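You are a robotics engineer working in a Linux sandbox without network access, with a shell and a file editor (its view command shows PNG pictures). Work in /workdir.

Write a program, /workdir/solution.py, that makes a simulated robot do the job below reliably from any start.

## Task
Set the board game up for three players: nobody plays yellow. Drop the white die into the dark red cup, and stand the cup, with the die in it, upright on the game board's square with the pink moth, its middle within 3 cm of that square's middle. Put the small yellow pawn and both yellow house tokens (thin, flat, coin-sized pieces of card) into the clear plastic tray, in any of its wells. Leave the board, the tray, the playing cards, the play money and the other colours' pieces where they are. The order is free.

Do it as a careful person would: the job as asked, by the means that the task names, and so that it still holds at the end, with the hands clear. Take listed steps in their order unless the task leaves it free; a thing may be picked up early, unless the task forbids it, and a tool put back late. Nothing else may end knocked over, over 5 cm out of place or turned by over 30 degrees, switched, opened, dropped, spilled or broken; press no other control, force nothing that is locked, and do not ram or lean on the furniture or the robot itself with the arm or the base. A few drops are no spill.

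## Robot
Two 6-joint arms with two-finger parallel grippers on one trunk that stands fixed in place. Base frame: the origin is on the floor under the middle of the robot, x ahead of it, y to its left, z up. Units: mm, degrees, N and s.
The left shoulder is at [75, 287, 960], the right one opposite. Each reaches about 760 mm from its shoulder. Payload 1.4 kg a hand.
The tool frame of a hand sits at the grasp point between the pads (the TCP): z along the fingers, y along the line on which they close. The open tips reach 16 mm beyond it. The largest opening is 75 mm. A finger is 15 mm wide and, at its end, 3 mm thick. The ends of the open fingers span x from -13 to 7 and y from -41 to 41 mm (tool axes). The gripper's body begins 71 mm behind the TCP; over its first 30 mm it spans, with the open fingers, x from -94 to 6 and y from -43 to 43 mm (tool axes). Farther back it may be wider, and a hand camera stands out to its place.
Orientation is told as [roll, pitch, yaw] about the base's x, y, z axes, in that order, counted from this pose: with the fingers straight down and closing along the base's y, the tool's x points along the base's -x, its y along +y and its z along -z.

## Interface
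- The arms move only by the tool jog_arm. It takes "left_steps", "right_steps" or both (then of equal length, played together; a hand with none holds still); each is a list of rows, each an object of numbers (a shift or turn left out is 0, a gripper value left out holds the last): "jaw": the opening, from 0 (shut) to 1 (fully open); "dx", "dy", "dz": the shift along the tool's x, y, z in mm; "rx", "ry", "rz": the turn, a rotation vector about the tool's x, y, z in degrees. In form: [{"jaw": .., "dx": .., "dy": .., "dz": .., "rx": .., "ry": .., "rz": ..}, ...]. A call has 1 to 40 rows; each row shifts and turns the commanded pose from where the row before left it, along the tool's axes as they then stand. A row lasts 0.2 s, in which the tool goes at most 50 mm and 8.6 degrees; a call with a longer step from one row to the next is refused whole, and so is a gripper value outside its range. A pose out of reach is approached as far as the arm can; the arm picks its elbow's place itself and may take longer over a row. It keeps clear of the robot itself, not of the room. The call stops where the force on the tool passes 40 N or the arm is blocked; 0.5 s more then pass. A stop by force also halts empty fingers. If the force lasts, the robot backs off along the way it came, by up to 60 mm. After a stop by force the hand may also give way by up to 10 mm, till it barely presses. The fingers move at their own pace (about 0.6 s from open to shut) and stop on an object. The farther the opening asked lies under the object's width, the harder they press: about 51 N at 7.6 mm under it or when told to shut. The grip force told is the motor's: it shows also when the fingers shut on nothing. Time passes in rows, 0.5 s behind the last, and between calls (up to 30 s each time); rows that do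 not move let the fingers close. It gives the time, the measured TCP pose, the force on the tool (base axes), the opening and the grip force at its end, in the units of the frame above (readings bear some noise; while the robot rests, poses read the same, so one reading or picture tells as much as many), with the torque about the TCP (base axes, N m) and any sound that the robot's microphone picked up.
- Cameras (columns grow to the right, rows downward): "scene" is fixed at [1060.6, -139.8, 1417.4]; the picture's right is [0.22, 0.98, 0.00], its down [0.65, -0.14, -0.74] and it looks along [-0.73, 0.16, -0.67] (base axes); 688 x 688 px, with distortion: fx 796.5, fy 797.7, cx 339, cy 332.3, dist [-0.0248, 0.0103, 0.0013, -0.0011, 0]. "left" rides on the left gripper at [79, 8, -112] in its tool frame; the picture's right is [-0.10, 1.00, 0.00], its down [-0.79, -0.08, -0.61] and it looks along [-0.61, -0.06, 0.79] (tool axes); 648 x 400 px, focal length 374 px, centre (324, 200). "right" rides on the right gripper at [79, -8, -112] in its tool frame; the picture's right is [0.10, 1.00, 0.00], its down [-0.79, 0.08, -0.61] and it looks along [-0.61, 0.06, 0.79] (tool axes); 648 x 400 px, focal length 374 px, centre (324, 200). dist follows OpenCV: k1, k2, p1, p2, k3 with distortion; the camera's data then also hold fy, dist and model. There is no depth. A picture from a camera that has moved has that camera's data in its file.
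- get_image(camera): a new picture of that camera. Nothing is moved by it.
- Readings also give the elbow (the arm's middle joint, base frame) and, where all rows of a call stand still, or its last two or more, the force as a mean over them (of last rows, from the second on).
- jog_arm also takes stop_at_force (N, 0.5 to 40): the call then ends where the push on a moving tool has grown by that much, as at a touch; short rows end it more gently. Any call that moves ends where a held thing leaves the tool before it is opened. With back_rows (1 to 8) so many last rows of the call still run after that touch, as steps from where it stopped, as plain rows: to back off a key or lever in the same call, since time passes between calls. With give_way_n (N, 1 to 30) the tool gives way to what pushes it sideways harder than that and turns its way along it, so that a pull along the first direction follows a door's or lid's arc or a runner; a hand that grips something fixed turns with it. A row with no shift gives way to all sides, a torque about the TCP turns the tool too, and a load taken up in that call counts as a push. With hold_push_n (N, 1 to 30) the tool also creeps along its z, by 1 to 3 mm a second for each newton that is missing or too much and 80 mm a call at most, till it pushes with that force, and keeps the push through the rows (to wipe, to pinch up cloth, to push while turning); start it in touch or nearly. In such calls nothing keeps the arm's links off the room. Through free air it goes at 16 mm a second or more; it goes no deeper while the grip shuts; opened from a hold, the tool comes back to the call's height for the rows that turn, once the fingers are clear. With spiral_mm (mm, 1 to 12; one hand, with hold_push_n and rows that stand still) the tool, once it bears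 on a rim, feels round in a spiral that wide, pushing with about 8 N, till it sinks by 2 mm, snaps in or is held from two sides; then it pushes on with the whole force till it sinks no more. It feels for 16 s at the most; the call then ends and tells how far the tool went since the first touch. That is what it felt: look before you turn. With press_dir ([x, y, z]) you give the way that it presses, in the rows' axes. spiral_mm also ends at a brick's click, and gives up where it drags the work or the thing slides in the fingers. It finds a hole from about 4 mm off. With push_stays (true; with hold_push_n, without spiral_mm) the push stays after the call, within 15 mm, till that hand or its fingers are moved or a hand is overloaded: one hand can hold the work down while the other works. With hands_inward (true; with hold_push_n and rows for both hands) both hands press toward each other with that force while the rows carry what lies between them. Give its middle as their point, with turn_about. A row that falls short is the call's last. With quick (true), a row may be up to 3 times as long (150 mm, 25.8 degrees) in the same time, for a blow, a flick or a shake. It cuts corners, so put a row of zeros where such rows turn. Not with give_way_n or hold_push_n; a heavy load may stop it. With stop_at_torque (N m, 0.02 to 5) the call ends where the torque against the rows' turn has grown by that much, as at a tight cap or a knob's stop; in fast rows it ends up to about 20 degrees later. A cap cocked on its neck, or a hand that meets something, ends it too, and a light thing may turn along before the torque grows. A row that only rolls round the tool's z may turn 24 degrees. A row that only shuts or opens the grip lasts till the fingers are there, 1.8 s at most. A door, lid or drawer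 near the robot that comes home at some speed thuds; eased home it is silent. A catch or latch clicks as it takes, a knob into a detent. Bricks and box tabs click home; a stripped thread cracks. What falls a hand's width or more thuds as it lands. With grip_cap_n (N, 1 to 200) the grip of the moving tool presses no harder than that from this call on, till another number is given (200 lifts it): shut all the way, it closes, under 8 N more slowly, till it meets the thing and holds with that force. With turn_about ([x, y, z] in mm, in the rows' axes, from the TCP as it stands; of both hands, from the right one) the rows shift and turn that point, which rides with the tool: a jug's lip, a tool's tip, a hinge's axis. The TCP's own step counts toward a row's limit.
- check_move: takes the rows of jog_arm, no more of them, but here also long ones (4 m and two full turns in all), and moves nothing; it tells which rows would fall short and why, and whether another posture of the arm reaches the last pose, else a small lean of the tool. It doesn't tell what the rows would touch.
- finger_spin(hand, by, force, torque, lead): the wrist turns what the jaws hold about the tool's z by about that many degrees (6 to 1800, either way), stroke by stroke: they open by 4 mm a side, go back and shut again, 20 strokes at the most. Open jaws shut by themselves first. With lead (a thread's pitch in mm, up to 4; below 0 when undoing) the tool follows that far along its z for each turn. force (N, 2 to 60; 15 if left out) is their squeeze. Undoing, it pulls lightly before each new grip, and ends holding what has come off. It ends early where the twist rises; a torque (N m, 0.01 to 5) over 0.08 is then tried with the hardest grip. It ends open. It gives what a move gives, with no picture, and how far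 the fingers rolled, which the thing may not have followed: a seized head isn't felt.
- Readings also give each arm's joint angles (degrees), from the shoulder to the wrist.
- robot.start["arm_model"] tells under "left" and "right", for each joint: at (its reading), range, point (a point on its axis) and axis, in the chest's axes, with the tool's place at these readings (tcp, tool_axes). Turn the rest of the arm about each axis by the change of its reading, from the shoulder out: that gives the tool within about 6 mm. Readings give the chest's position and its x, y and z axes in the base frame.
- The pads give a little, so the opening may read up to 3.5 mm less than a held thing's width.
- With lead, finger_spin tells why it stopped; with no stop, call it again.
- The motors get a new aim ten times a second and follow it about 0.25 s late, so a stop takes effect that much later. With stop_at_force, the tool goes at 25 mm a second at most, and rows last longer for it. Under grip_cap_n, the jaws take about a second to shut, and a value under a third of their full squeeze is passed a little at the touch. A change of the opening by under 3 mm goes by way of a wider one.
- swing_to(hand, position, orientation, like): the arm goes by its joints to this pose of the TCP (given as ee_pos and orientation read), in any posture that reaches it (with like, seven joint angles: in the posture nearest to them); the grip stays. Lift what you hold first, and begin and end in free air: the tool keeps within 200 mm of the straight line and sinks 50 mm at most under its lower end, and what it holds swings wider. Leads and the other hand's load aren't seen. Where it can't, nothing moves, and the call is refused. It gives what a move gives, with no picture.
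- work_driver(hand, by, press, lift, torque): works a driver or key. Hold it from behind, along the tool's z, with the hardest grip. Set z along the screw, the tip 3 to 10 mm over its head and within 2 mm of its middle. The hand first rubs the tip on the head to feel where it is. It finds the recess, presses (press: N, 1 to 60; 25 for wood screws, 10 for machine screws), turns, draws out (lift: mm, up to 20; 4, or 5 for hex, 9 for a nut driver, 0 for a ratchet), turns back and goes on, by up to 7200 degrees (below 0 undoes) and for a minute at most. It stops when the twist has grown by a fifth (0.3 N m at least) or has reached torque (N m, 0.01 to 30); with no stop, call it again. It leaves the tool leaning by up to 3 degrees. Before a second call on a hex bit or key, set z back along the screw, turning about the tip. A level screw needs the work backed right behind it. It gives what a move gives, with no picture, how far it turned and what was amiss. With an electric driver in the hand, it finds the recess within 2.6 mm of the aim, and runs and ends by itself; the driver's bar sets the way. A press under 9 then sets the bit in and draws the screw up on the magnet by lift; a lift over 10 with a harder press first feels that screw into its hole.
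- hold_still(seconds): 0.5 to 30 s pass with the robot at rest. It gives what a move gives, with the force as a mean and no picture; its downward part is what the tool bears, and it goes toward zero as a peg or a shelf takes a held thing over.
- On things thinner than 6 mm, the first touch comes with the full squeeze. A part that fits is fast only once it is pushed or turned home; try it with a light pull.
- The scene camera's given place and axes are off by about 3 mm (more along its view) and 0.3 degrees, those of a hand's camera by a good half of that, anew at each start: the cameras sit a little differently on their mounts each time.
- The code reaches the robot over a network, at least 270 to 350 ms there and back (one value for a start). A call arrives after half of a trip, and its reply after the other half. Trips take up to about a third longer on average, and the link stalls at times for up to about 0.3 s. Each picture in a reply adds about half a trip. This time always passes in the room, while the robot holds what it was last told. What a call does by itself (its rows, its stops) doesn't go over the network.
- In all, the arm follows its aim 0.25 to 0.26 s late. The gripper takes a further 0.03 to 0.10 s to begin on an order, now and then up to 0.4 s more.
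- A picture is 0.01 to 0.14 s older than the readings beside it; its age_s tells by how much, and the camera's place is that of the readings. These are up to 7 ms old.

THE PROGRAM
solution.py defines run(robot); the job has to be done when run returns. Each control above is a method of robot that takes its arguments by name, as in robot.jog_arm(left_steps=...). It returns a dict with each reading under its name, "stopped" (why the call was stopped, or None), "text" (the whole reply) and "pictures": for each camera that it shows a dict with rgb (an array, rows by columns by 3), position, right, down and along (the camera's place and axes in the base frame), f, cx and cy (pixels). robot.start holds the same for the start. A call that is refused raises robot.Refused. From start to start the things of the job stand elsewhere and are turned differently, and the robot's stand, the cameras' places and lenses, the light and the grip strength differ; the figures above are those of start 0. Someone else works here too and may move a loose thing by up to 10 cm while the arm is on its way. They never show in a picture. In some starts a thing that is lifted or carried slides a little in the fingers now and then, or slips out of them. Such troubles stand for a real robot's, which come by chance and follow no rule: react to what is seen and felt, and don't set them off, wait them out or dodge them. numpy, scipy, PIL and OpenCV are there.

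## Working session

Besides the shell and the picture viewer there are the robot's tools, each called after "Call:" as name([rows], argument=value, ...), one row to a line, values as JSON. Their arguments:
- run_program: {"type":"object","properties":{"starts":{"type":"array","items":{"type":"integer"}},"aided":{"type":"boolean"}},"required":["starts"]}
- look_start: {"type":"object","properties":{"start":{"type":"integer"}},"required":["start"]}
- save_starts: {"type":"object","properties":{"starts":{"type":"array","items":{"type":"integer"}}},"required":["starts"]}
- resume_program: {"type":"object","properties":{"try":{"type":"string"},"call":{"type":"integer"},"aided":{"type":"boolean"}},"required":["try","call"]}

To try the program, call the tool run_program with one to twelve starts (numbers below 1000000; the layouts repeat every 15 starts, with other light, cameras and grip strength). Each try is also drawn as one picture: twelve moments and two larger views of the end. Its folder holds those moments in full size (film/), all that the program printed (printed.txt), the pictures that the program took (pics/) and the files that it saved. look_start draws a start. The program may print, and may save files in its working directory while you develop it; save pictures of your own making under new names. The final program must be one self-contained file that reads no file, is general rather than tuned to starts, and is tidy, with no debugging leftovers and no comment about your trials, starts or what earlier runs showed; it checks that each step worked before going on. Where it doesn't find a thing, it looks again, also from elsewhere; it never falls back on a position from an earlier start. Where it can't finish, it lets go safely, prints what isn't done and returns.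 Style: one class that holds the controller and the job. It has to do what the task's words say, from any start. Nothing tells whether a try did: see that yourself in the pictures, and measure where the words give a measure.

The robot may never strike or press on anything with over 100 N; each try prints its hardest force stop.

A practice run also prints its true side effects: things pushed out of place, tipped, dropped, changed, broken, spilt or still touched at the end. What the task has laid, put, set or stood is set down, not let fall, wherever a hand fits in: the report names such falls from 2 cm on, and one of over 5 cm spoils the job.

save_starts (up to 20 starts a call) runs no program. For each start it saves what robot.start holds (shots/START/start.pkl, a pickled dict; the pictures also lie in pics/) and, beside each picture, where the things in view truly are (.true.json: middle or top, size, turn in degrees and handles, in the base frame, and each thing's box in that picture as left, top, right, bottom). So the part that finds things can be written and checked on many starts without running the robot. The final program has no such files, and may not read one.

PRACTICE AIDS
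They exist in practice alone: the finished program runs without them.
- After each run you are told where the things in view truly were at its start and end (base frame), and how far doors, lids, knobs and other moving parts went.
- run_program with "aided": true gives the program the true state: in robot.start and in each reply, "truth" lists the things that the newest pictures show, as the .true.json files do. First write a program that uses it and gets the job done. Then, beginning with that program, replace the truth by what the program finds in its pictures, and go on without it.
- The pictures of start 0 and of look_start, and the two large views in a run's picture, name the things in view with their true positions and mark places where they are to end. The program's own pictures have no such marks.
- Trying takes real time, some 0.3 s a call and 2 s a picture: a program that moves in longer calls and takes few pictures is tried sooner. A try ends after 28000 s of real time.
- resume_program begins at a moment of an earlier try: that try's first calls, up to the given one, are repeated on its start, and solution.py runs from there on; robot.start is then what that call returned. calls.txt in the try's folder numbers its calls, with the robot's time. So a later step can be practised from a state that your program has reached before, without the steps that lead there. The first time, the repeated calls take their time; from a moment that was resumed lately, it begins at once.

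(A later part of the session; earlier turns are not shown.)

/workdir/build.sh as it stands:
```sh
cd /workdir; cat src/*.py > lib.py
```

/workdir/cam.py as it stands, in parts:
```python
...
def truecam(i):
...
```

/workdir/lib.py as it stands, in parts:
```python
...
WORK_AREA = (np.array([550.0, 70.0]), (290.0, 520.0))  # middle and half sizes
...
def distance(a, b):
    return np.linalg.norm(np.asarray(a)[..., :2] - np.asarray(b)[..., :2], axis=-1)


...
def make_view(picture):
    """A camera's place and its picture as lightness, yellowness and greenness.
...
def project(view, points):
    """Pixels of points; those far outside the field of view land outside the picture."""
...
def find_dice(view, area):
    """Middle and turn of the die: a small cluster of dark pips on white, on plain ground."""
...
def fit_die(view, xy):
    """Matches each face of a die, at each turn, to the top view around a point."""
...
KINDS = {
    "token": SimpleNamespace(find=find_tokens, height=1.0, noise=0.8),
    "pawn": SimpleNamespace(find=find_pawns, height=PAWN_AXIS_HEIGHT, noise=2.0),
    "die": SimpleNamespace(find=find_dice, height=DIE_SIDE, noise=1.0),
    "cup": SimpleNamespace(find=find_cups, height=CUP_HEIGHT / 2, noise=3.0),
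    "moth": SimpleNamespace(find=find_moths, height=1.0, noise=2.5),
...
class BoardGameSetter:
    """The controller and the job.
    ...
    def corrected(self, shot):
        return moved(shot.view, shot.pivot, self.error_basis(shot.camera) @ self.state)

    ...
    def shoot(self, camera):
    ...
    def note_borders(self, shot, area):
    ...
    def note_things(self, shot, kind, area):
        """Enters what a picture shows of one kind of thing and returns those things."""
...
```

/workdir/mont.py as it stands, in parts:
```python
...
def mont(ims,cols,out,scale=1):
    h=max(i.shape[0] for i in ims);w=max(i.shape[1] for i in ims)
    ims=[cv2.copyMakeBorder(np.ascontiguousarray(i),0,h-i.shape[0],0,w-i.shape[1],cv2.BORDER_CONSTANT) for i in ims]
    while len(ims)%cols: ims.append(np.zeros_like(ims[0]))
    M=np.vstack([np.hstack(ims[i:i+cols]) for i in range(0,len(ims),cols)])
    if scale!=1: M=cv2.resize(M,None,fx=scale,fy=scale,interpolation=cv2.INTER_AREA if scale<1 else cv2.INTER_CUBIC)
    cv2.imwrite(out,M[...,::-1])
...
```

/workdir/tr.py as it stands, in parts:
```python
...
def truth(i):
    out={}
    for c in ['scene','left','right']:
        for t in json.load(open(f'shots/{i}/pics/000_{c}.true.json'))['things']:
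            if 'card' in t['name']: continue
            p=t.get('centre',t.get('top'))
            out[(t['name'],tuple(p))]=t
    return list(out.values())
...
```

```bash
cd /workdir && cat t1.py tr.py cam.py dev.py mont.py; cat shots/0/pics/*scene*.true.json | head -c 5000
```

```text
import pickle,time,sys,glob,numpy as np
from lib import *
from tr import truth
from cam import truecam
np.set_printoptions(precision=1,suppress=True,linewidth=220)
F=dict(token=(find_tokens,'yellow house token',1),pawn=(find_pawns,'yellow pawn',360),die=(find_dice,'die',90),cup=(find_cups,'dice cup',1),moth=(find_moths,'pink moth square',1),tray=(find_trays,'clear game tray',360))
which=sys.argv[1].split(','); tm={}
for i in (map(int,sys.argv[2:]) if len(sys.argv)>2 else range(15)):
    s=pickle.load(open(f'shots/{i}/start.pkl','rb')); v=make_view(s['pictures']['scene']); c,o=truecam(i); v.place=c.t; v.axes=c.R
    T=truth(i); line=f'{i}'
    for k in which:
        t0=time.time()
        if k in F:
            f,n,per=F[k]; P=[t for t in T if t['name']==n]; r=f(v,WORK_AREA); line+=f' | {k}'+(' COUNT' if len(r)!=len(P) else '')
            for d in r:
                t=min(P,key=lambda t:distance(t.get('centre',t.get('top')),d.xy))
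                line+=f" {d.xy-t.get('centre',t.get('top'))[:2]}"+(f" {(d.yaw-t['yaw']+per/2)%per-per/2:.0f}" if per>1 else '')+f' s{d.score:.2f}'
        else:
            r=find_border(v,WORK_AREA,k); line+=f' | {k} {None if r is None else (r-o[:2]).ravel()}'
        tm[k]=round(time.time()-t0,2)
    print(line)
print(tm)
import json,pickle,sys,glob
def truth(i):
    out={}
    for c in ['scene','left','right']:
        for t in json.load(open(f'shots/{i}/pics/000_{c}.true.json'))['things']:
            if 'card' in t['name']: continue
            p=t.get('centre',t.get('top'))
            out[(t['name'],tuple(p))]=t
    return list(out.values())
if __name__=='__main__':
  for i in map(int,sys.argv[1:]):
    s=pickle.load(open(f'shots/{i}/start.pkl','rb'))
    print(i,s['left_ee_pos'],s['right_ee_pos'],s['chest position'],s['pictures']['scene']['position'],s['pictures']['scene']['f'],s['pictures']['left']['f'],s['pictures']['right']['f'])
    for t in truth(i):
        print('   ',t['name'],t.get('centre',t.get('top')),t['size'],t['yaw'],t.get('tilt'))
import numpy as np, cv2, json, pickle
from scipy.spatial.transform import Rotation as Rot
from scipy.optimize import least_squares
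np.set_printoptions(precision=1,suppress=True,linewidth=200)
class Cam:
    def __init__(s,p):
        s.rgb=p['rgb']; s.t=np.array(p['position'],float)
        R=np.array([p['right'],p['down'],p['along']],float).T; u,_,v=np.linalg.svd(R); s.R=u@v
        s.K=np.array([[p['f'],0,p['cx']],[0,p.get('fy',p['f']),p['cy']],[0,0,1.]]); s.dist=np.array(p.get('dist',np.zeros(5)),float)
    def moved(s,x):
        import copy; c=copy.copy(s); c.R=Rot.from_rotvec(x[:3],degrees=True).as_matrix()@s.R; c.t=s.t+x[3:6]; return c
    def proj(s,X):
        X=np.asarray(X,float); q=(X-s.t)@s.R; z=np.maximum(q[...,2],1e-3); x=q[...,0]/z; y=q[...,1]/z
        k1,k2,p1,p2,k3=s.dist; r=x*x+y*y; g=1+r*(k1+r*(k2+r*k3))
        xd=x*g+2*p1*x*y+p2*(r+2*x*x); yd=y*g+p1*(r+2*y*y)+2*p2*x*y
        return np.stack([xd*s.K[0,0]+s.K[0,2],yd*s.K[1,1]+s.K[1,2]],-1)
    def ray(s,uv):
        uv=np.asarray(uv,float); n=cv2.undistortPoints(uv.reshape(-1,1,2),s.K,s.dist).reshape(uv.shape)
        return np.concatenate([n,np.ones(uv.shape[:-1]+(1,))],-1)@s.R.T
    def hit(s,uv,z):
        d=s.ray(uv); return s.t+d*((z-s.t[2])/d[...,2:3])
    def ortho(s,x0,x1,y0,y1,z,res=1.,img=None):
        X,Y=np.meshgrid(np.arange(x0,x1,res),np.arange(y0,y1,res),indexing='ij')
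        uv=s.proj(np.stack([X,Y,np.full(X.shape,z)],-1)).astype(np.float32)
        return cv2.remap(s.rgb if img is None else img,uv[...,0],uv[...,1],cv2.INTER_CUBIC)
def truecam(i):
    s=pickle.load(open(f'shots/{i}/start.pkl','rb')); c=Cam(s['pictures']['scene'])
    A=json.load(open(f'shots/{i}/pics/000_scene.true.json'))['things']
    T=[t for t in A if t['name'] in('die','yellow pawn','yellow house token') and 'box' in t]
    X=np.array([t['centre'] for t in T])+[0,0,.5]; uv=np.array([[t['box'][0]+t['box'][2],t['box'][1]+t['box'][3]] for t in T])/2-.5
    r=least_squares(lambda x:np.r_[(c.moved(x).proj(X)-uv).ravel()/.6,x[:3]/.3,x[3:]/3],np.zeros(6))
    m=[t for t in A if t['name']=='pink moth square'][0]['top']
    return c.moved(r.x),np.array([50*round((m[0]-545)/50),50*round((m[1]+219)/50),0])
import pickle, numpy as np
from scipy.spatial.transform import Rotation as Rot
np.set_printoptions(precision=1,suppress=True,linewidth=200)
R0=np.diag([-1.,1,-1])
def rmat(o): return Rot.from_euler('xyz',o,degrees=True).as_matrix()@R0
def rpy(R): return Rot.from_matrix(R@R0).as_euler('xyz',degrees=True)
class Dev:
    def __init__(s,robot):
        s.robot=robot; s.r=robot.start; s.log=[]
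        s.cmd={h:(np.array(s.r[h+'_ee_pos'],float),rmat(s.r[h+'_orientation'])) for h in('left','right')}
    def pos(s,h): return np.array(s.r[h+'_ee_pos'])
    def ori(s,h): return np.array(s.r[h+'_orientation'])
    def swing(s,h,p,o):
        s.r=s.robot.swing_to(hand=h,position=list(map(float,p)),orientation=list(map(float,o))); s.cmd[h]=(np.array(p,float),rmat(o))
    def move(s,h,p,o=None,jaw=None,step=30,rest=0,**kw):
        p0,Ra=s.cmd[h]; p=np.array(p,float); Rb=Ra if o is None else rmat(o)
        rv=Rot.from_matrix(Ra.T@Rb).as_rotvec(degrees=True)
        n=int(max(1,np.ceil(np.linalg.norm(p-p0)/step),np.ceil(np.linalg.norm(rv)/7)))
        rows=[];R=Ra
        for i in range(n):
            d=R.T@(p-p0)/n
            row=dict(zip(['dx','dy','dz','rx','ry','rz'],map(float,[*d,*(rv/n)])))
            if jaw is not None: row['jaw']=float(jaw)
            rows.append(row); R=R@Rot.from_rotvec(rv/n,degrees=True).as_matrix()
        rows+=[{'dx':0}]*rest
        s.r=s.robot.jog_arm(**{h+'_steps':rows},**kw); s.cmd[h]=(p,Rb)
        return s.r
    def show(s,h,tag=''):
        r=s.r; print(tag,r['clock'],'cmd',s.cmd[h][0],rpy(s.cmd[h][1]),'pos',r[h+'_ee_pos'],r[h+'_orientation'],'F',r[h+'_wrist_force'],'w',r[h+'_width'],r[h+'_grasp_force'],r['stopped'])
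    def pic(s,c,tag=''):
        g=s.robot.get_image(camera=c)
        s.log.append(dict(cam=c,tag=tag,pic=g['pictures'][c],truth=g.get('truth'),r={k:v for k,v in s.r.items() if k not in('pictures','truth')},cmd=dict(s.cmd)))
        return g['pictures'][c]
    def save(s):
        pickle.dump(dict(start=s.robot.start,log=s.log),open('log.pkl','wb'))
import sys,pickle,cv2,numpy as np
def mont(ims,cols,out,scale=1):
    h=max(i.shape[0] for i in ims);w=max(i.shape[1] for i in ims)
    ims=[cv2.copyMakeBorder(np.ascontiguousarray(i),0,h-i.shape[0],0,w-i.shape[1],cv2.BORDER_CONSTANT) for i in ims]
    while len(ims)%cols: ims.append(np.zeros_like(ims[0]))
    M=np.vstack([np.hstack(ims[i:i+cols]) for i in range(0,len(ims),cols)])
    if scale!=1: M=cv2.resize(M,None,fx=scale,fy=scale,interpolation=cv2.INTER_AREA if scale<1 else cv2.INTER_CUBIC)
    cv2.imwrite(out,M[...,::-1])
if __name__=='__main__':
    L=pickle.load(open(sys.argv[1]+'/log.pkl','rb'))['log']
    mont([L[int(i)]['pic']['rgb'] for i in sys.argv[2:]],2,'v/m.png')
{"time_s": 0.0, "things": [{"name": "die", "centre": [458.0, -23.0, 746.0], "size": [13.0, 13.0, 13.0], "yaw": -150.0, "tilt": 0, "foot_top_z": [740.0, 753.0], "box": [317, 405, 332, 423]}, {"name": "dice cup", "centre": [424.0, -136.0, 778.0], "size": [64.0, 62.0, 75.0], "yaw": 129.0, "tilt": 0, "foot_top_z": [740.0, 815.0], "box": [186, 345, 245, 429]}, {"name": "pink moth square", "top": [545.0, -219.0, 741.0], "size": [40.0, 60.0], "yaw": -90.0}, {"name": "yellow pawn", "centre": [425.0, 53.0, 745.0], "size": [13.0, 13.0, 26.0], "yaw": -90.0, "tilt": 96, "foot_top_z": [737.0, 753.0], "box": [369, 380, 392, 391]}, {"name": "clear game tray", "centre": [594.0, 152.0, 753.0], "size": [186.0, 262.0, 26.0], "yaw": 90.0, "tilt": 0, "foot_top_z": [740.0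, 766.0], "box": [394, 371, 661, 605]}, {"name": "yellow house token", "centre": [427.0, 121.0, 740.0], "size": [21.0, 21.0, 1.0], "yaw": -105.0, "tilt": 0, "foot_top_z": [740.0, 741.0], "box": [428, 374, 445, 386]}, {"name": "yellow house token", "centre": [408.0, 164.0, 740.0], "size": [21.0, 21.0, 1.0], "yaw": 20.0, "tilt": 0, "foot_top_z": [740.0, 741.0], "box": [457, 358, 473, 371]}, {"name": "yellow-backed golden moth card", "centre": [450.0, -247.0, 744.0], "corners": [[487.0, -270.0, 744.0], [484.0, -220.0, 744.0], [414.0, -223.0, 744.0], [417.0, -273.0, 744.0]], "top_z": 744.0, "box": [99, 415, 148, 446]}, {"name": "yellow-backed silver whale card", "centre": [453.0, -247.0, 746.0], "corners": [[490.0, -270.0, 746.0], [487.0, -220.0, 746.0], [417.0, -223.0, 746.0], [420.0, -273.0, 746.0]], "top_z": 746.0, "box": [99, 416, 150, 473]}, {"name": "yellow-backed night moth card", "centre": [449.0, -247.0, 743.0], "corners": [[487.0, -268.0, 743.0], [482.0, -218.0, 743.0], [412.0, -225.0, 743.0], [417.0, -275.0, 743.0]], "top_z": 743.0, "box": [123, 415, 152, 461]}, {"name": "yellow-backed white egret card", "centre": [453.0, -247.0, 745.0], "corners": [[490.0, -269.0, 745.0], [487.0, -219.0, 745.0], [417.0, -224.0, 745.0], [420.0, -274.0, 745.0]], "top_z": 745.0, "box": [99, 426, 150, 474]}, {"name": "yellow-backed sand crab card", "centre": [447.0, -249.0, 742.0], "corners": [[484.0, -272.0, 742.0], [481.0, -222.0, 742.0], [411.0, -225.0, 742.0], [414.0, -275.0, 742.0]], "top_z": 742.0, "box": [98, 415, 141, 425]}, {"name": "yellow-backed purple crab card", "centre": [443.0, -249.0, 740.0], "corners": [[482.0, -268.0, 740.0], [475.0, -219.0, 740.0], [405.0, -229.0, 740.0], [412.0, -278.0, 740.0]], "top_z": 740.0, "box": [95, 413, 140, 425]}, {"name": "yellow-backed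 red crane card", "centre": [452.0, -248.0, 745.0], "corners": [[488.0, -271.0, 745.0], [487.0, -221.0, 745.0], [417.0, -224.0, 745.0], [418.0, -274.0, 745.0]], "top_z": 745.0, "box": [99, 422, 147, 473]}, {"name": "yellow-backed turtle card", "centre": [445.0, -251.0, 741.0], "corners": [[485.0, -268.0, 741.0], [475.0, -219.0, 741.0], [406.0, -233.0, 741.0], [416.0, -282.0, 741.0]], "top_z": 741.0, "box": [92, 413, 136, 440]}, {"name": "yellow-backed speckled hen card", "centre": [451.0, -250.0, 744.0], "corners": [[487.0, -274.0, 744.0], [486.0, -224.0, 744.0], [416.0, -225.0, 744.0], [417.0, -275.0, 744.0]], "top_z": 744.0, "box": [98, 425, 143, 473]}]}
```

View /workdir/start0/pics/000_scene.png

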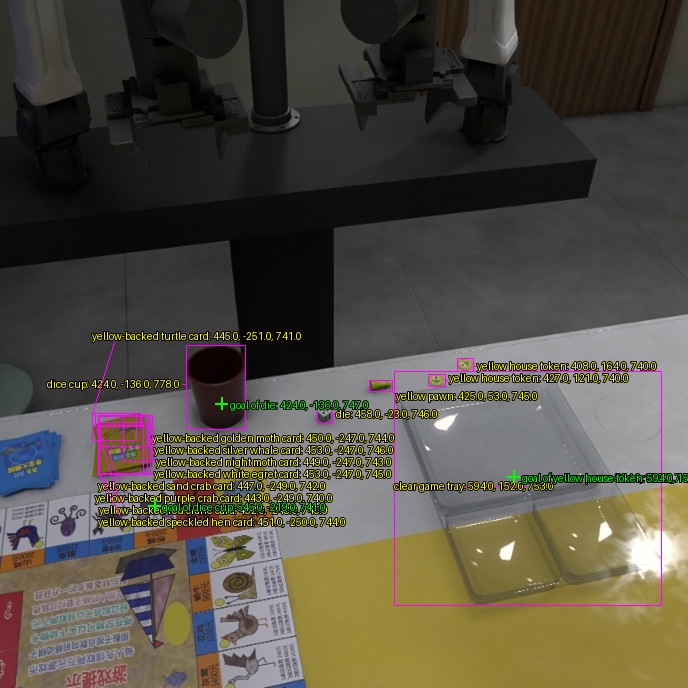

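```bash
cd /workdir && python3 - <<'E'
from tr import truth
import pickle, numpy as np
for i in range(15):
    T=truth(i); s=pickle.load(open(f'shots/{i}/start.pkl','rb'))
    print(i,' '.join(f"{t['name'].split()[-1]}({t.get('centre',t.get('top'))[0]:.0f},{t.get('centre',t.get('top'))[1]:.0f};{t['yaw']:.0f})" for t in sorted(T,key=lambda t:t['name'])))
print(s['arm_model']['left'])
print([k for k in s])
E
ls runs v
```

```text
0 tray(594,152;90) cup(424,-136;129) die(458,-23;-150) square(545,-219;-90) token(427,121;-105) token(408,164;20) pawn(425,53;-90)
1 tray(612,191;126) cup(468,-107;98) die(457,16;163) square(545,-219;-90) token(407,153;81) token(412,309;82) pawn(425,53;-90)
2 tray(543,106;159) cup(363,-83;0) die(371,4;-86) square(495,-219;-90) token(375,177;-112) token(378,275;-34) pawn(375,53;-90)
3 tray(562,87;-1) cup(365,-142;155) die(383,-22;19) square(495,-219;-90) token(406,180;-148) token(400,359;-128) pawn(375,53;-90)
4 tray(672,171;134) cup(476,-171;-174) die(449,37;-177) square(595,-219;-90) token(488,227;43) token(453,185;-43) pawn(475,53;-90)
5 tray(564,93;-12) cup(400,-83;178) die(338,-24;-115) square(495,-218;-90) token(375,190;-105) token(411,344;-18) pawn(375,53;-90)
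6 tray(576,232;-1) cup(416,-109;149) die(408,30;131) square(545,-169;-90) token(393,76;171) token(447,354;124) pawn(425,103;-90)
7 tray(618,191;-176) cup(415,-90;-43) die(453,99;-94) square(545,-169;-90) token(466,62;-41) token(389,428;-169) pawn(425,103;-90)
8 tray(619,164;-19) cup(417,-80;65) die(398,15;83) square(545,-169;-90) token(426,334;-93) token(503,399;13) pawn(425,103;-90)
9 tray(568,180;175) cup(400,-86;66) die(373,34;127) square(495,-169;-90) token(394,333;99) token(401,214;69) pawn(375,103;-90)
10 tray(601,94;4) cup(432,-68;123) die(431,24;47) square(545,-169;-90) token(410,147;94) token(457,400;-156) pawn(425,103;-90)
11 tray(570,121;-100) cup(390,-87;31) die(351,-24;91) square(495,-169;-90) token(393,48;86) token(368,443;-129) pawn(375,103;-90)
12 tray(570,60;0) cup(433,-162;83) die(447,-50;-154) square(545,-219;-90) token(388,150;129) token(390,294;-71) pawn(425,53;-90)
13 tray(566,117;107) cup(399,-98;-50) die(347,15;-157) square(495,-169;-90) token(403,298;-179) token(450,314;-151) pawn(375,103;-90)
14 tray(542,84;-178) cup(375,-123;169) die(348,-27;31) square(495,-218;-90) token(402,242;-14) token(404,315;-81) pawn(375,53;-90)
{'at': [40.02, 8.45, 0.0, 89.39, 81.96, 89.4, 39.78], 'range': [[-148.0, 173.0], [-88.0, 118.0], [0.0, 0.0], [2.0, 175.0], [-88.0, 88.0], [2.0, 178.0], [-118.0, 118.0]], 'point': [[60.0, 300.0, -40.9], [75.3, 287.1, 0.0], [75.3, 287.1, 0.0], [105.0, 262.2, 261.1], [297.1, 100.8, 287.2], [327.6, 75.3, 213.3], [297.2, 100.3, 177.9]], 'axis': [[0.0, 0.0, -1.0], [0.6431, 0.7658, 0.0], [0.0, 0.0, 0.0], [0.6431, 0.7658, 0.0], [0.6431, 0.7658, 0.0], [0.7658, -0.6431, 0.0035], [0.0041, 0.0103, 0.9999]], 'slides': [False, False, False, False, False, False, False], 'tcp': [252.7, 99.2, 47.0], 'tool_axes': [[-1.0, 0.0042, 0.004], [0.0042,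 0.9999, -0.0103], [-0.0041, -0.0103, -0.9999]]}
['stopped', 'text', 'clock', 'left_ee_pos', 'left_orientation', 'left_wrist_force', 'left_wrist_torque', 'left_width', 'left_grasp_force', 'left_joint angles', 'left_elbow', 'right_ee_pos', 'right_orientation', 'right_wrist_force', 'right_wrist_torque', 'right_width', 'right_grasp_force', 'right_joint angles', 'right_elbow', 'chest position', 'chest axes', 'pictures', 'arm_model']
runs:
002_start0
003_start0
003_start5
003_start7
004_start5
005_start12
005_start4
005_start8
006_start1
006_start5

v:
g.png
h.png
m.png
map.png
sc0.png
sc1.png
sc2.png
sc3.png
t.png
```

```bash
cd /workdir && python3 - <<'E'
import pickle,glob,numpy as np
from mont import mont
for r in ['005_start12','005_start8','005_start4','003_start0','003_start5','003_start7']:
    try: L=pickle.load(open(f'runs/{r}/log.pkl','rb'))['log']
    except Exception as e: print(r,e); continue
    print(r,len(L))
    for i,l in enumerate(L):
        c=l['cam']
        print('  ',i,c,l['tag'], l['r'].get(c+'_ee_pos'), l['r'].get(c+'_orientation'), l['r'].get(c+'_width'))
    if r=='005_start12':
        mont([l['pic']['rgb'] for l in L if l['cam']!='scene'],4,'v/m.png',0.6)
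E
```

```text
005_start12 16
   0 scene  None None None
   1 left z900 [386.4, 294.0, 902.0] [0.0, 0.3, 0.0] 75.0
   2 left z830 [392.3, 294.9, 834.8] [0.0, -0.6, 0.0] 75.0
   3 left z785 [392.4, 294.5, 788.9] [0.1, -0.7, 0.0] 41.1
   4 left z900 [387.1, 149.1, 904.3] [-0.4, -0.3, -0.3] 74.9
   5 left z830 [389.6, 148.6, 835.3] [-0.5, -0.5, -0.2] 74.9
   6 left z785 [391.3, 147.9, 790.7] [-0.4, -0.5, -0.2] 40.9
   7 left z900 [423.4, 52.7, 904.2] [-0.5, -0.3, -0.4] 74.9
   8 left z830 [425.6, 51.1, 837.4] [-0.7, -0.5, -0.3] 74.9
   9 left z785 [426.4, 51.0, 792.6] [-0.8, -0.6, 0.0] 40.8
   10 left tray [439.0, 61.2, 925.2] [0.1, -9.2, 0.2] 74.9
   11 right cup930 [431.7, -162.1, 931.1] [0.3, -10.1, 0.1] 75.0
   12 right cup860 [435.1, -160.8, 864.3] [0.5, -10.5, 0.0] 75.0
   13 right die900 [447.0, -49.3, 902.0] [0.6, -20.1, 19.5] 75.0
   14 right die850 [448.2, -48.0, 854.7] [0.6, -20.4, 19.5] 75.0
   15 scene  None None None
005_start8 16
   0 scene  None None None
   1 left z900 [501.9, 399.7, 902.7] [0.5, -8.2, 0.3] 75.0
   2 left z830 [506.3, 401.7, 835.7] [0.6, -8.4, 0.3] 75.0
   3 left z785 [504.0, 400.8, 789.8] [0.4, -8.7, 0.0] 41.0
   4 left z900 [428.3, 332.8, 895.7] [-0.4, 0.2, -0.2] 75.0
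   5 left z830 [429.7, 332.4, 835.4] [-0.3, -0.7, -0.2] 75.0
   6 left z785 [429.6, 333.0, 789.2] [-0.3, -0.7, -0.1] 40.8
   7 left z900 [424.4, 103.1, 904.1] [-0.8, -0.2, -0.4] 75.3
   8 left z830 [427.5, 101.0, 838.3] [-0.9, -0.6, -0.4] 75.3
   9 left z785 [427.4, 100.0, 792.9] [-0.7, -0.7, -0.1] 41.1
   10 left tray [441.3, 163.7, 927.9] [-0.1, -9.3, 0.1] 75.0
   11 right cup930 [417.6, -80.1, 933.9] [0.6, -10.2, 0.0] 74.9
   12 right cup860 [418.7, -78.3, 867.1] [0.9, -10.5, -0.1] 74.9
   13 right die900 [394.0, 11.1, 894.5] [-0.1, -18.8, 19.6] 74.9
   14 right die850 [399.6, 15.6, 855.9] [0.7, -20.7, 19.6] 74.9
   15 scene  None None None
005_start4 16
   0 scene  None None None
   1 left z900 [486.4, 226.9, 903.9] [0.2, -0.6, 0.2] 75.2
   2 left z830 [489.3, 227.0, 837.6] [0.2, -0.8, 0.2] 75.2
   3 left z785 [490.1, 226.1, 791.4] [0.1, -0.9, 0.2] 41.0
   4 left z900 [449.8, 186.9, 895.4] [0.3, 0.8, -0.1] 75.2
   5 left z830 [454.0, 184.7, 837.4] [-0.1, -0.7, 0.0] 75.2
   6 left z785 [455.4, 184.7, 791.9] [-0.1, -1.0, 0.0] 40.8
   7 left z900 [478.1, 49.9, 904.7] [-0.9, -8.7, 0.0] 75.0
   8 left z830 [472.5, 52.6, 823.2] [0.1, -7.1, -0.1] 75.0
   9 left z785 [477.1, 49.6, 794.3] [-0.9, -8.7, 0.0] 41.1
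   10 left tray [440.0, 171.3, 928.1] [0.5, -9.6, -0.1] 74.9
   11 right cup930 [473.7, -169.8, 933.7] [0.3, -10.1, 0.2] 75.2
   12 right cup860 [477.0, -168.9, 865.7] [0.5, -10.6, 0.1] 75.2
   13 right die900 [447.7, 37.7, 904.6] [0.5, -20.1, 20.2] 75.2
   14 right die850 [449.2, 39.4, 857.9] [0.5, -20.3, 20.1] 75.2
   15 scene  None None None
003_start0 20
   0 right  [331.1, -249.8, 978.7] [-0.6, 0.1, -0.3] 74.9
   1 right  [473.0, -250.7, 954.8] [-0.5, -0.6, -0.2] 74.9
   2 right  [478.5, -249.1, 877.5] [-0.5, -1.0, -0.1] 74.9
   3 right  [527.3, -259.0, 876.1] [0.0, -5.7, -0.2] 74.9
   4 right  [534.5, -259.0, 799.2] [0.2, -10.1, -0.3] 74.9
   5 right  [533.4, -300.1, 795.8] [-0.3, -9.7, -0.2] 74.9
   6 right  [533.2, -260.0, 797.2] [0.2, -9.9, 0.3] 74.9
   7 right  [535.2, -260.1, 893.6] [0.1, -19.9, 0.2] 74.9
   8 right  [494.2, -261.8, 897.1] [-0.1, -9.9, 29.4] 74.9
   9 right  [496.1, -257.3, 897.9] [0.6, -10.1, -29.5] 74.9
   10 right  [494.3, -259.2, 902.1] [14.5, -1.0, -0.3] 74.9
   11 right  [495.8, -260.6, 902.8] [-14.7, -0.9, 0.0] 74.9
   12 right  [469.9, -260.0, 896.9] [-8.1, 6.7, -0.8] 74.9
   13 right  [468.5, -130.1, 879.1] [-7.5, -7.2, 1.7] 74.9
   14 right  [438.2, -61.8, 872.3] [-6.9, -8.1, 1.6] 74.9
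   15 right  [414.5, -124.2, 919.4] [-7.3, -8.2, 1.2] 74.9
   16 right  [411.1, -343.4, 946.0] [-7.8, -7.1, 1.1] 74.9
   17 right  [473.0, -404.9, 869.8] [-7.7, -7.8, 1.2] 74.9
   18 right  [490.4, -243.5, 952.1] [-7.1, -8.2, 1.7] 74.9
   19 scene  None None None
003_start5 20
   0 right  [332.9, -250.0, 979.3] [-0.5, -0.4, 0.0] 75.0
   1 right  [428.7, -249.0, 952.4] [-0.4, -0.6, 0.0] 75.0
   2 right  [433.0, -249.0, 876.3] [-0.3, -0.9, 0.0] 75.0
   3 right  [478.3, -258.4, 873.5] [0.0, -5.2, -0.1] 75.0
   4 right  [491.9, -258.0, 806.0] [0.3, -10.6, -0.1] 75.0
   5 right  [492.0, -299.7, 803.8] [-0.4, -10.3, -0.2] 75.0
   6 right  [490.2, -259.1, 803.3] [0.3, -10.2, 0.1] 75.0
   7 right  [488.8, -259.3, 893.6] [0.2, -19.1, 0.0] 75.0
   8 right  [449.0, -260.3, 894.6] [0.0, -9.4, 29.6] 75.0
   9 right  [450.2, -257.8, 896.3] [0.1, -9.5, -29.5] 75.0
   10 right  [448.8, -258.7, 901.8] [14.7, -0.6, -0.2] 75.0
   11 right  [449.5, -259.4, 901.6] [-14.7, -0.2, 0.0] 75.0
   12 right  [401.6, -258.2, 901.5] [-0.5, 14.0, -0.3] 75.0
   13 right  [399.3, -128.9, 894.2] [-0.1, 0.9, 0.2] 75.0
   14 right  [369.3, -58.9, 900.9] [0.7, -0.2, 0.2] 75.0
   15 right  [350.2, -124.9, 944.7] [0.3, 0.2, -0.1] 75.0
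   16 right  [348.5, -348.2, 947.3] [-0.2, 0.4, -0.2] 75.0
   17 right  [396.6, -396.2, 849.7] [-0.4, 0.2, -0.1] 75.0
   18 right  [430.6, -251.1, 950.1] [0.0, -0.3, 0.1] 75.0
   19 scene  None None None
003_start7 20
   0 right  [332.3, -250.7, 978.6] [-0.5, -0.3, 0.1] 75.1
   1 right  [476.1, -205.2, 951.3] [0.2, -2.3, 0.2] 75.1
   2 right  [470.3, -206.3, 866.1] [-0.3, 0.3, 0.1] 75.1
   3 right  [521.2, -212.6, 873.6] [0.4, -5.7, -0.1] 75.1
   4 right  [531.7, -212.9, 797.6] [0.4, -9.9, -0.1] 75.1
   5 right  [528.2, -253.7, 794.4] [-0.2, -9.3, -0.2] 75.1
   6 right  [532.4, -211.8, 804.4] [0.6, -10.9, 0.2] 75.1
   7 right  [533.2, -214.3, 895.9] [0.5, -19.9, 0.0] 75.1
   8 right  [489.5, -216.6, 894.8] [0.0, -9.8, 29.4] 75.1
   9 right  [491.4, -210.8, 897.1] [0.4, -10.1, -29.5] 75.1
   10 right  [490.4, -213.9, 903.5] [14.7, -0.8, -0.1] 75.1
   11 right  [496.5, -212.8, 901.7] [-14.0, -2.6, 0.2] 75.1
   12 right  [488.9, -212.5, 894.7] [-13.0, -0.2, -0.2] 75.1
   13 right  [479.4, -86.8, 868.6] [-13.3, -12.8, 3.6] 75.1
   14 right  [452.1, -18.8, 850.5] [-12.9, -13.3, 3.5] 75.1
   15 right  [419.5, -76.4, 899.5] [-13.6, -12.7, 3.2] 75.1
   16 right  [422.5, -294.8, 951.9] [-13.8, -12.9, 3.1] 75.1
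   17 right  [491.4, -361.4, 885.1] [-13.6, -13.4, 3.1] 75.1
   18 right  [497.8, -192.0, 954.3] [-12.8, -13.6, 3.4] 75.1
   19 scene  None None None
```

View /workdir/v/m.png

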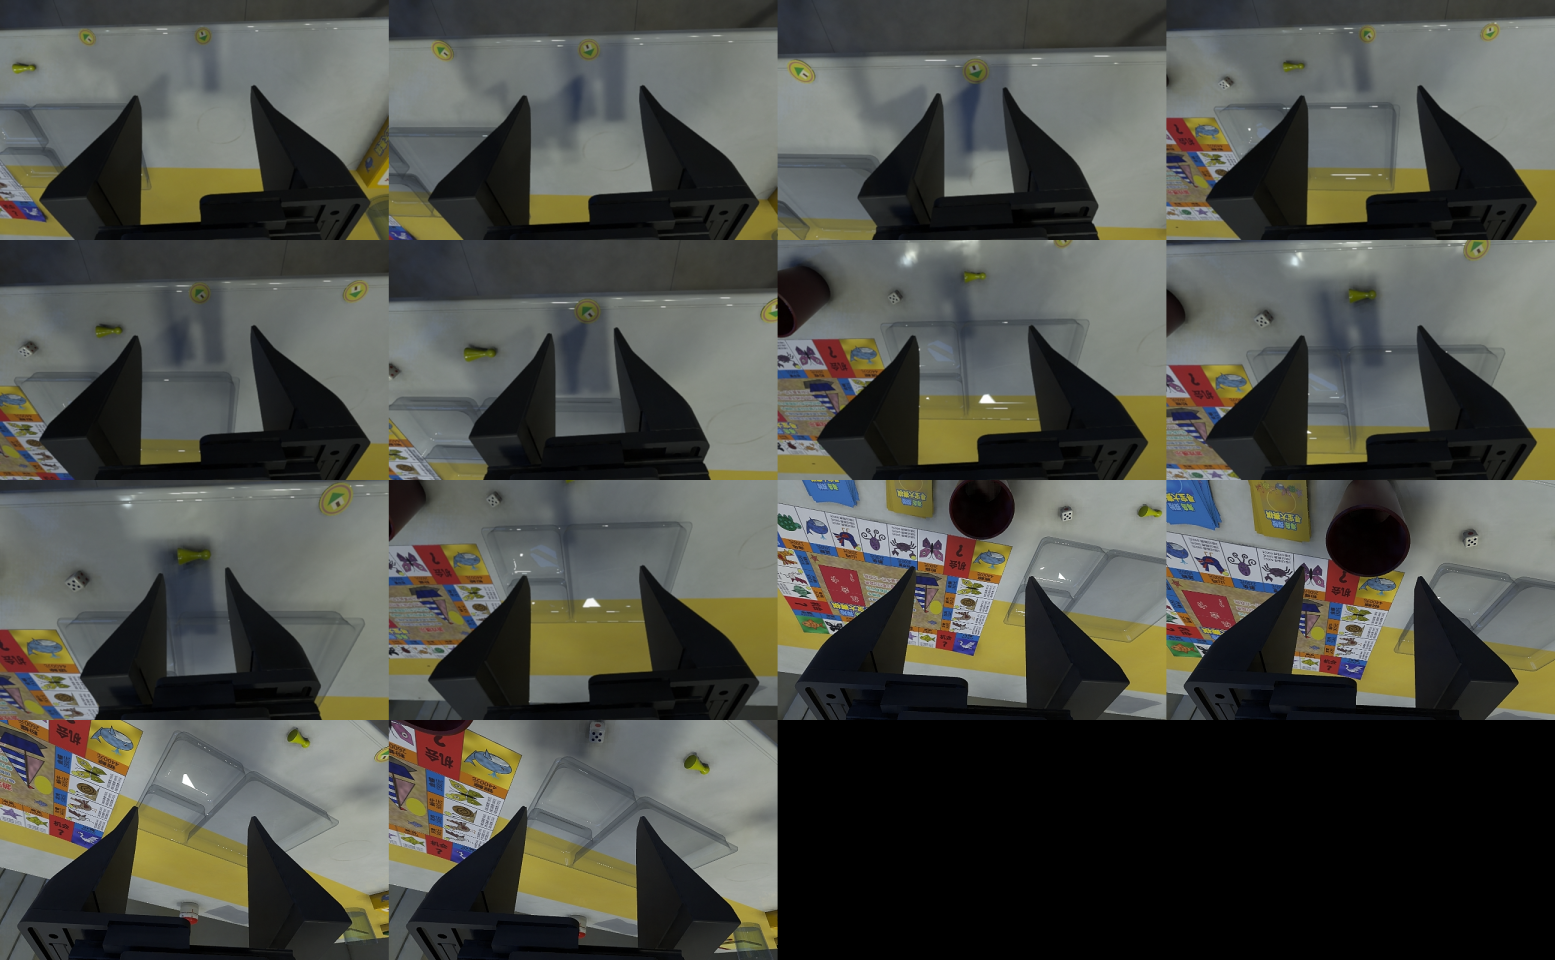

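```bash
cd /workdir && cat > t3.py <<'E'
import pickle,sys,time,numpy as np
from lib import *
np.set_printoptions(precision=1,suppress=True,linewidth=220)
NAMES=dict(token='yellow house token',pawn='yellow pawn',die='die',cup='dice cup',moth='pink moth square',tray='clear game tray')
from tr import truth
class Fake:
    def get_image(s,camera): return {'pictures':{camera:s.pic}}
for run in sys.argv[1:]:
    D=pickle.load(open(f'runs/{run}/log.pkl','rb')); f=Fake(); f.start=D['start']; s=BoardGameSetter(f); T=truth(int(run.split('start')[1]))
    for i,l in enumerate(D['log']):
        f.pic=l['pic']; s.reading={**s.reading,**l['r']}
        sh=s.shoot(l['cam']); s.note_borders(sh,WORK_AREA); line=f"{i} {l['cam']} {l['tag']}"
        for k in ['cup','token','pawn','die','moth']:
            v=s.corrected(sh)
            for d in KINDS[k].find(v,WORK_AREA):
                t=min([t for t in T if t['name']==NAMES[k]],key=lambda t:distance(t.get('centre',t.get('top')),d.xy))
                per=dict(pawn=180,die=90).get(k)
                line+=f" | {k}{d.xy-t.get('centre',t.get('top'))[:2]} s{d.score:.2f}"+(f" {(d.yaw-t['yaw']+per/2)%per-per/2:.0f}d" if per else '')
            s.note_things(sh,k,WORK_AREA)
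        print(line)
E
sh build.sh; (python3 t3.py 005_start12 005_start4 > /tmp/a.txt &  python3 t3.py 005_start8 > /tmp/b.txt; wait); cat /tmp/a.txt /tmp/b.txt
```

```text
0 scene  | cup[-13.8  -7.4] s0.84 | token[-12.4  -6.2] s0.63 | token[-12.6  -6.2] s0.61 | pawn[-11.6  -8.2] s1.39 -9d | die[-12.   -6.7] s0.87 -2d | moth[-11.5  -6.2] s0.47
1 left z900 | token[-0.8  1.4] s1.00 | token[-1.2  1.8] s0.98 | pawn[-1.6 -5.4] s1.34 5d | die[269.9 -84.2] s0.71 22d
2 left z830 | token[-0.4 -1. ] s1.17 | token[-1.   0.4] s1.13
3 left z785 | token[-0.8 -2. ] s1.29 | token[-1.2 -0.6] s1.26
4 left z900 | token[-0.2 -5.4] s1.00 | token[-0.6 -4.2] s0.98 | pawn[-1.2 -6.3] s1.22 4d | die[-1.5 -3.3] s0.83 -2d
5 left z830 | token[-0.4 -4.4] s1.18 | token[-0.2 -3.6] s1.16 | pawn[-0.3 -6.3] s1.35 6d | die[ 0.1 -3. ] s0.83 -2d
6 left z785 | token[-0.2 -4. ] s1.28 | pawn[-0.3 -6.8] s1.29 7d
7 left z900 | pawn[-1.8 -7. ] s1.39 2d | die[-1.8 -5.4] s0.86 -2d | moth[-4.1 -3.9] s0.43
8 left z830 | token[-1. -6.] s1.04 | pawn[-1.3 -6.7] s1.38 3d | die[-1.4 -5.5] s0.90 -2d | moth[-2.6  5.3] s0.20
9 left z785 | token[-1.2 -5.6] s1.31 | pawn[-1.  -7.5] s1.39 4d | die[-0.8 -6.1] s0.90 -2d
10 left tray | die[-1.8 -6.5] s0.88 -2d | moth[-3.2 -6.7] s0.45
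11 right cup930 | cup[0.8 2.6] s0.93 | pawn[ 2.5 -7.9] s1.27 0d | die[ 0.1 -1.1] s0.85 -2d | die[ 363.7 -170.1] s0.76 -14d | die[280.5 -64.1] s0.75 -26d | die[248.9 -67.5] s0.71 22d | moth[-2.2 -2. ] s0.52
12 right cup860 | cup[-0.8 -0.3] s0.67 | token[ 295.6 -368.6] s0.36 | die[-0.6 -1.1] s0.88 -2d | moth[-3.5  7.2] s0.36
13 right die900 | token[ 294.4 -366.8] s0.37 | pawn[208.7 525.4] s2.10 -15d | pawn[-1.5 -2.1] s1.47 1d | die[ 357.2 -207.3] s0.69 -20d
14 right die850 | pawn[205.4 526.1] s2.17 -14d | pawn[-1.5 -1.1] s1.30 0d | die[-1.4  0.3] s0.82 -2d
15 scene  | cup[-4.2 -0. ] s0.82 | token[-1.4  0.4] s0.64 | token[-1.6  0.2] s0.61 | pawn[-0.6 -1.6] s1.39 -7d | die[-1.5  0.3] s0.87 -2d | moth[-1.6  1.6] s0.46
0 scene  | cup[-2.8 -6.3] s0.80 | token[-0.4 -6.6] s0.58 | token[-0.8 -6.6] s0.57 | pawn[-0.4 -8.2] s1.24 -6d | die[-0.7 -6.4] s0.82 -3d | die[35.4  2.6] s0.69 -33d | moth[-0.6 -5.3] s0.48
1 left z900 | token[ 0.  -1.8] s1.06 | pawn[ 0.6 -7.5] s1.37 3d | die[ 1.4 -2.6] s0.84 -3d
2 left z830 | token[ 0.4 -3.4] s1.22 | token[ 0.6 -3.4] s1.21 | die[ 318.8 -171.5] s0.73 39d
3 left z785 | token[-0.2 -4.4] s1.35 | token[-0.4 -4.4] s1.35
4 left z900 | token[ 0.  -5.8] s1.09 | token[-0.2 -5.8] s1.00 | pawn[ 0.3 -8.3] s1.23 4d | die[ 0.3 -5. ] s0.87 -3d
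5 left z830 | token[ 0.  -6.4] s1.21 | token[-0.2 -6.2] s1.12 | pawn[ 0.  -9.2] s1.37 5d | die[-0.2 -5.3] s0.87 -3d
6 left z785 | token[-0.4 -6. ] s1.38 | pawn[  0.4 -10.6] s1.45 7d | die[ 207.5 -140.7] s0.74 -45d
7 left z900 | pawn[-0.2 -9.5] s1.43 3d | moth[-0.4 -9.8] s0.49
8 left z830 | token[ 0.  -6.4] s1.24 | pawn[ 0.9 -9.4] s1.46 4d | die[ 0.5 -7.7] s0.82 -3d | die[ 385.6 -421.9] s0.70 -3d
9 left z785 | pawn[ -0.1 -10.3] s1.47 5d | die[-0.2 -8.1] s0.85 -3d
10 left tray | token[-0.4 -5.8] s1.05 | token[-0.2 -5.4] s0.97 | pawn[ 0.5 -9.6] s1.25 5d | die[ 0.3 -7.1] s0.86 -3d
11 right cup930 | cup[ 0.4 -1.2] s0.91 | pawn[ 0.7 -9.1] s1.16 1d | die[ 294.2 -151.9] s0.71 3d | die[ 327.1 -158.3] s0.70 -3d | moth[-0.4 -3.5] s0.48
12 right cup860 | cup[ 0.4 -3.4] s0.72 | moth[-2.2 -2. ] s0.48
13 right die900 | token[ 0.6 -4.2] s1.04 | token[ 0.4 -4.2] s0.92
14 right die850 | token[ 1.2 -3.6] s1.06 | token[ 1. -4.] s0.92 | pawn[ 1.2 -5.7] s1.66 3d
15 scene  | cup[-2.3 -3.6] s0.81 | token[-0.2 -4. ] s0.59 | token[-0.2 -3.6] s0.58 | pawn[ 0.4 -5.8] s1.25 -5d | die[ 0.  -3.6] s0.83 -3d | die[ 158.2 -321.5] s0.73 39d | moth[ 0.1 -3.1] s0.49
0 scene  | cup[-2.5  1.6] s0.84 | token[-0.6  3.2] s0.80 | token[-1.6  3.4] s0.76 | pawn[-1.5 -0.5] s1.11 -9d | die[-2.2  2.5] s0.85 1d | die[339.7 -70.3] s0.77 13d | die[  35.4 -177.5] s0.73 -35d | moth[-1.8  4.1] s0.47
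1 left z900 | token[-0.6  0.6] s1.25
2 left z830 | token[0.  2.2] s1.41
3 left z785 | token[0.4 2.2] s1.49
4 left z900 | token[-0.2  0. ] s1.22
5 left z830 | token[0.8 0. ] s1.34 | die[321.4 -55.8] s0.76 1d
6 left z785 | token[0.6 1. ] s1.46
7 left z900 | pawn[-0.3 -0. ] s1.53 2d | die[-0.1  0.5] s0.81 1d | moth[-0.1  0.2] s0.47
8 left z830 | pawn[ 0.9 -0.9] s1.53 4d | die[ 1.  -0.5] s0.90 1d | moth[2.3 4.2] s0.33
9 left z785 | pawn[ 1.2 -2.2] s1.54 4d | die[ 0.6 -1.9] s0.91 1d
10 left tray | token[0.  2.4] s1.08 | die[224.4 121.4] s0.75 31d | die[210.8 -63.6] s0.71 1d
11 right cup930 | cup[-3.2  6.9] s0.93 | pawn[-0.8 -2.2] s1.28 2d | die[250.5 -77. ] s0.76 7d | moth[-4.   6.2] s0.38
12 right cup860 | cup[-2.5  5.7] s0.82 | die[-2.2  4.8] s0.88 1d | die[321.1 -71.8] s0.79 7d | die[282.6 -77. ] s0.72 7d
13 right die900 | cup[-1.1  5. ] s0.86 | token[-1.6  8.6] s0.65 | token[-1.4  7.6] s0.49 | pawn[-2.1  1.7] s1.24 3d | die[-2.1  5.1] s0.86 1d | moth[-4.8  4.2] s0.46
14 right die850 | cup[-1.4  4.3] s0.90 | token[-1.4  6.6] s0.46 | pawn[-1.6  1.5] s1.24 2d | die[-2.1  5.2] s0.87 1d | moth[-5.4 14.2] s0.26
15 scene  | cup[-4.1  3.5] s0.85 | token[-1.6  5.2] s0.80 | token[-2.6  5.4] s0.75 | pawn[-2.4  2. ] s1.18 -8d | die[-3.2  4.3] s0.84 1d | die[  35.4 -175.4] s0.74 -35d | moth[-2.8  6. ] s0.48
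```

```bash
cd /workdir && python3 - <<'E'
import pickle,numpy as np,cv2
from lib import *
from tr import truth
from cam import truecam
from mont import mont
ims=[]
for i in range(15):
    s=pickle.load(open(f'shots/{i}/start.pkl','rb')); v=make_view(s['pictures']['scene']); c,o=truecam(i); v.place=c.t; v.axes=c.R
    d=[t for t in truth(i) if t['name']=='die'][0]; xy=np.array(d['centre'][:2])
    f=fit_die(v,xy)
    edge=378.5+o[0]
    r=find_dice(v,(np.array([edge+130,70]),(150,480)))
    print(i,round(f.score,2),[((x.xy-xy).round(0),round(x.score,2)) for x in r])
    u=project(v,d['centre']).astype(int)
    ims.append(cv2.resize(s['pictures']['scene']['rgb'][u[1]-30:u[1]+30,u[0]-30:u[0]+30],None,fx=4,fy=4,interpolation=cv2.INTER_CUBIC))
mont(ims,5,'v/m.png')
E
```

```text
0 0.81 [(array([-1.,  0.]), np.float32(0.82))]
1 0.84 [(array([ 1., -0.]), np.float32(0.85)), (array([  30., -231.]), np.float32(0.76))]
2 0.63 [(array([ 141., -279.]), np.float32(0.78)), (array([  66., -217.]), np.float32(0.75)), (array([ 122., -309.]), np.float32(0.69))]
3 0.83 [(array([-0.,  1.]), np.float32(0.84)), (array([102., -96.]), np.float32(0.75)), (array([  54., -194.]), np.float32(0.71))]
4 0.84 [(array([-0.,  1.]), np.float32(0.83)), (array([ 157., -317.]), np.float32(0.7)), (array([36.,  9.]), np.float32(0.7))]
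5 0.41 [(array([ 154., -286.]), np.float32(0.69))]
6 0.84 [(array([-0.,  1.]), np.float32(0.84)), (array([78., 99.]), np.float32(0.75)), (array([248., -97.]), np.float32(0.73))]
7 0.87 [(array([-0.,  1.]), np.float32(0.87))]
8 0.84 [(array([0., 0.]), np.float32(0.84)), (array([  40., -178.]), np.float32(0.74))]
9 0.82 [(array([-0.,  1.]), np.float32(0.82))]
10 0.66 [(array([ 130., -242.]), np.float32(0.77))]
11 0.7 [(array([170., 154.]), np.float32(0.72)), (array([-0.,  1.]), np.float32(0.7))]
12 0.85 [(array([-0.,  1.]), np.float32(0.87))]
13 0.78 [(array([1., 1.]), np.float32(0.77))]
14 0.85 [(array([0., 2.]), np.float32(0.84)), (array([193., 162.]), np.float32(0.69))]
```

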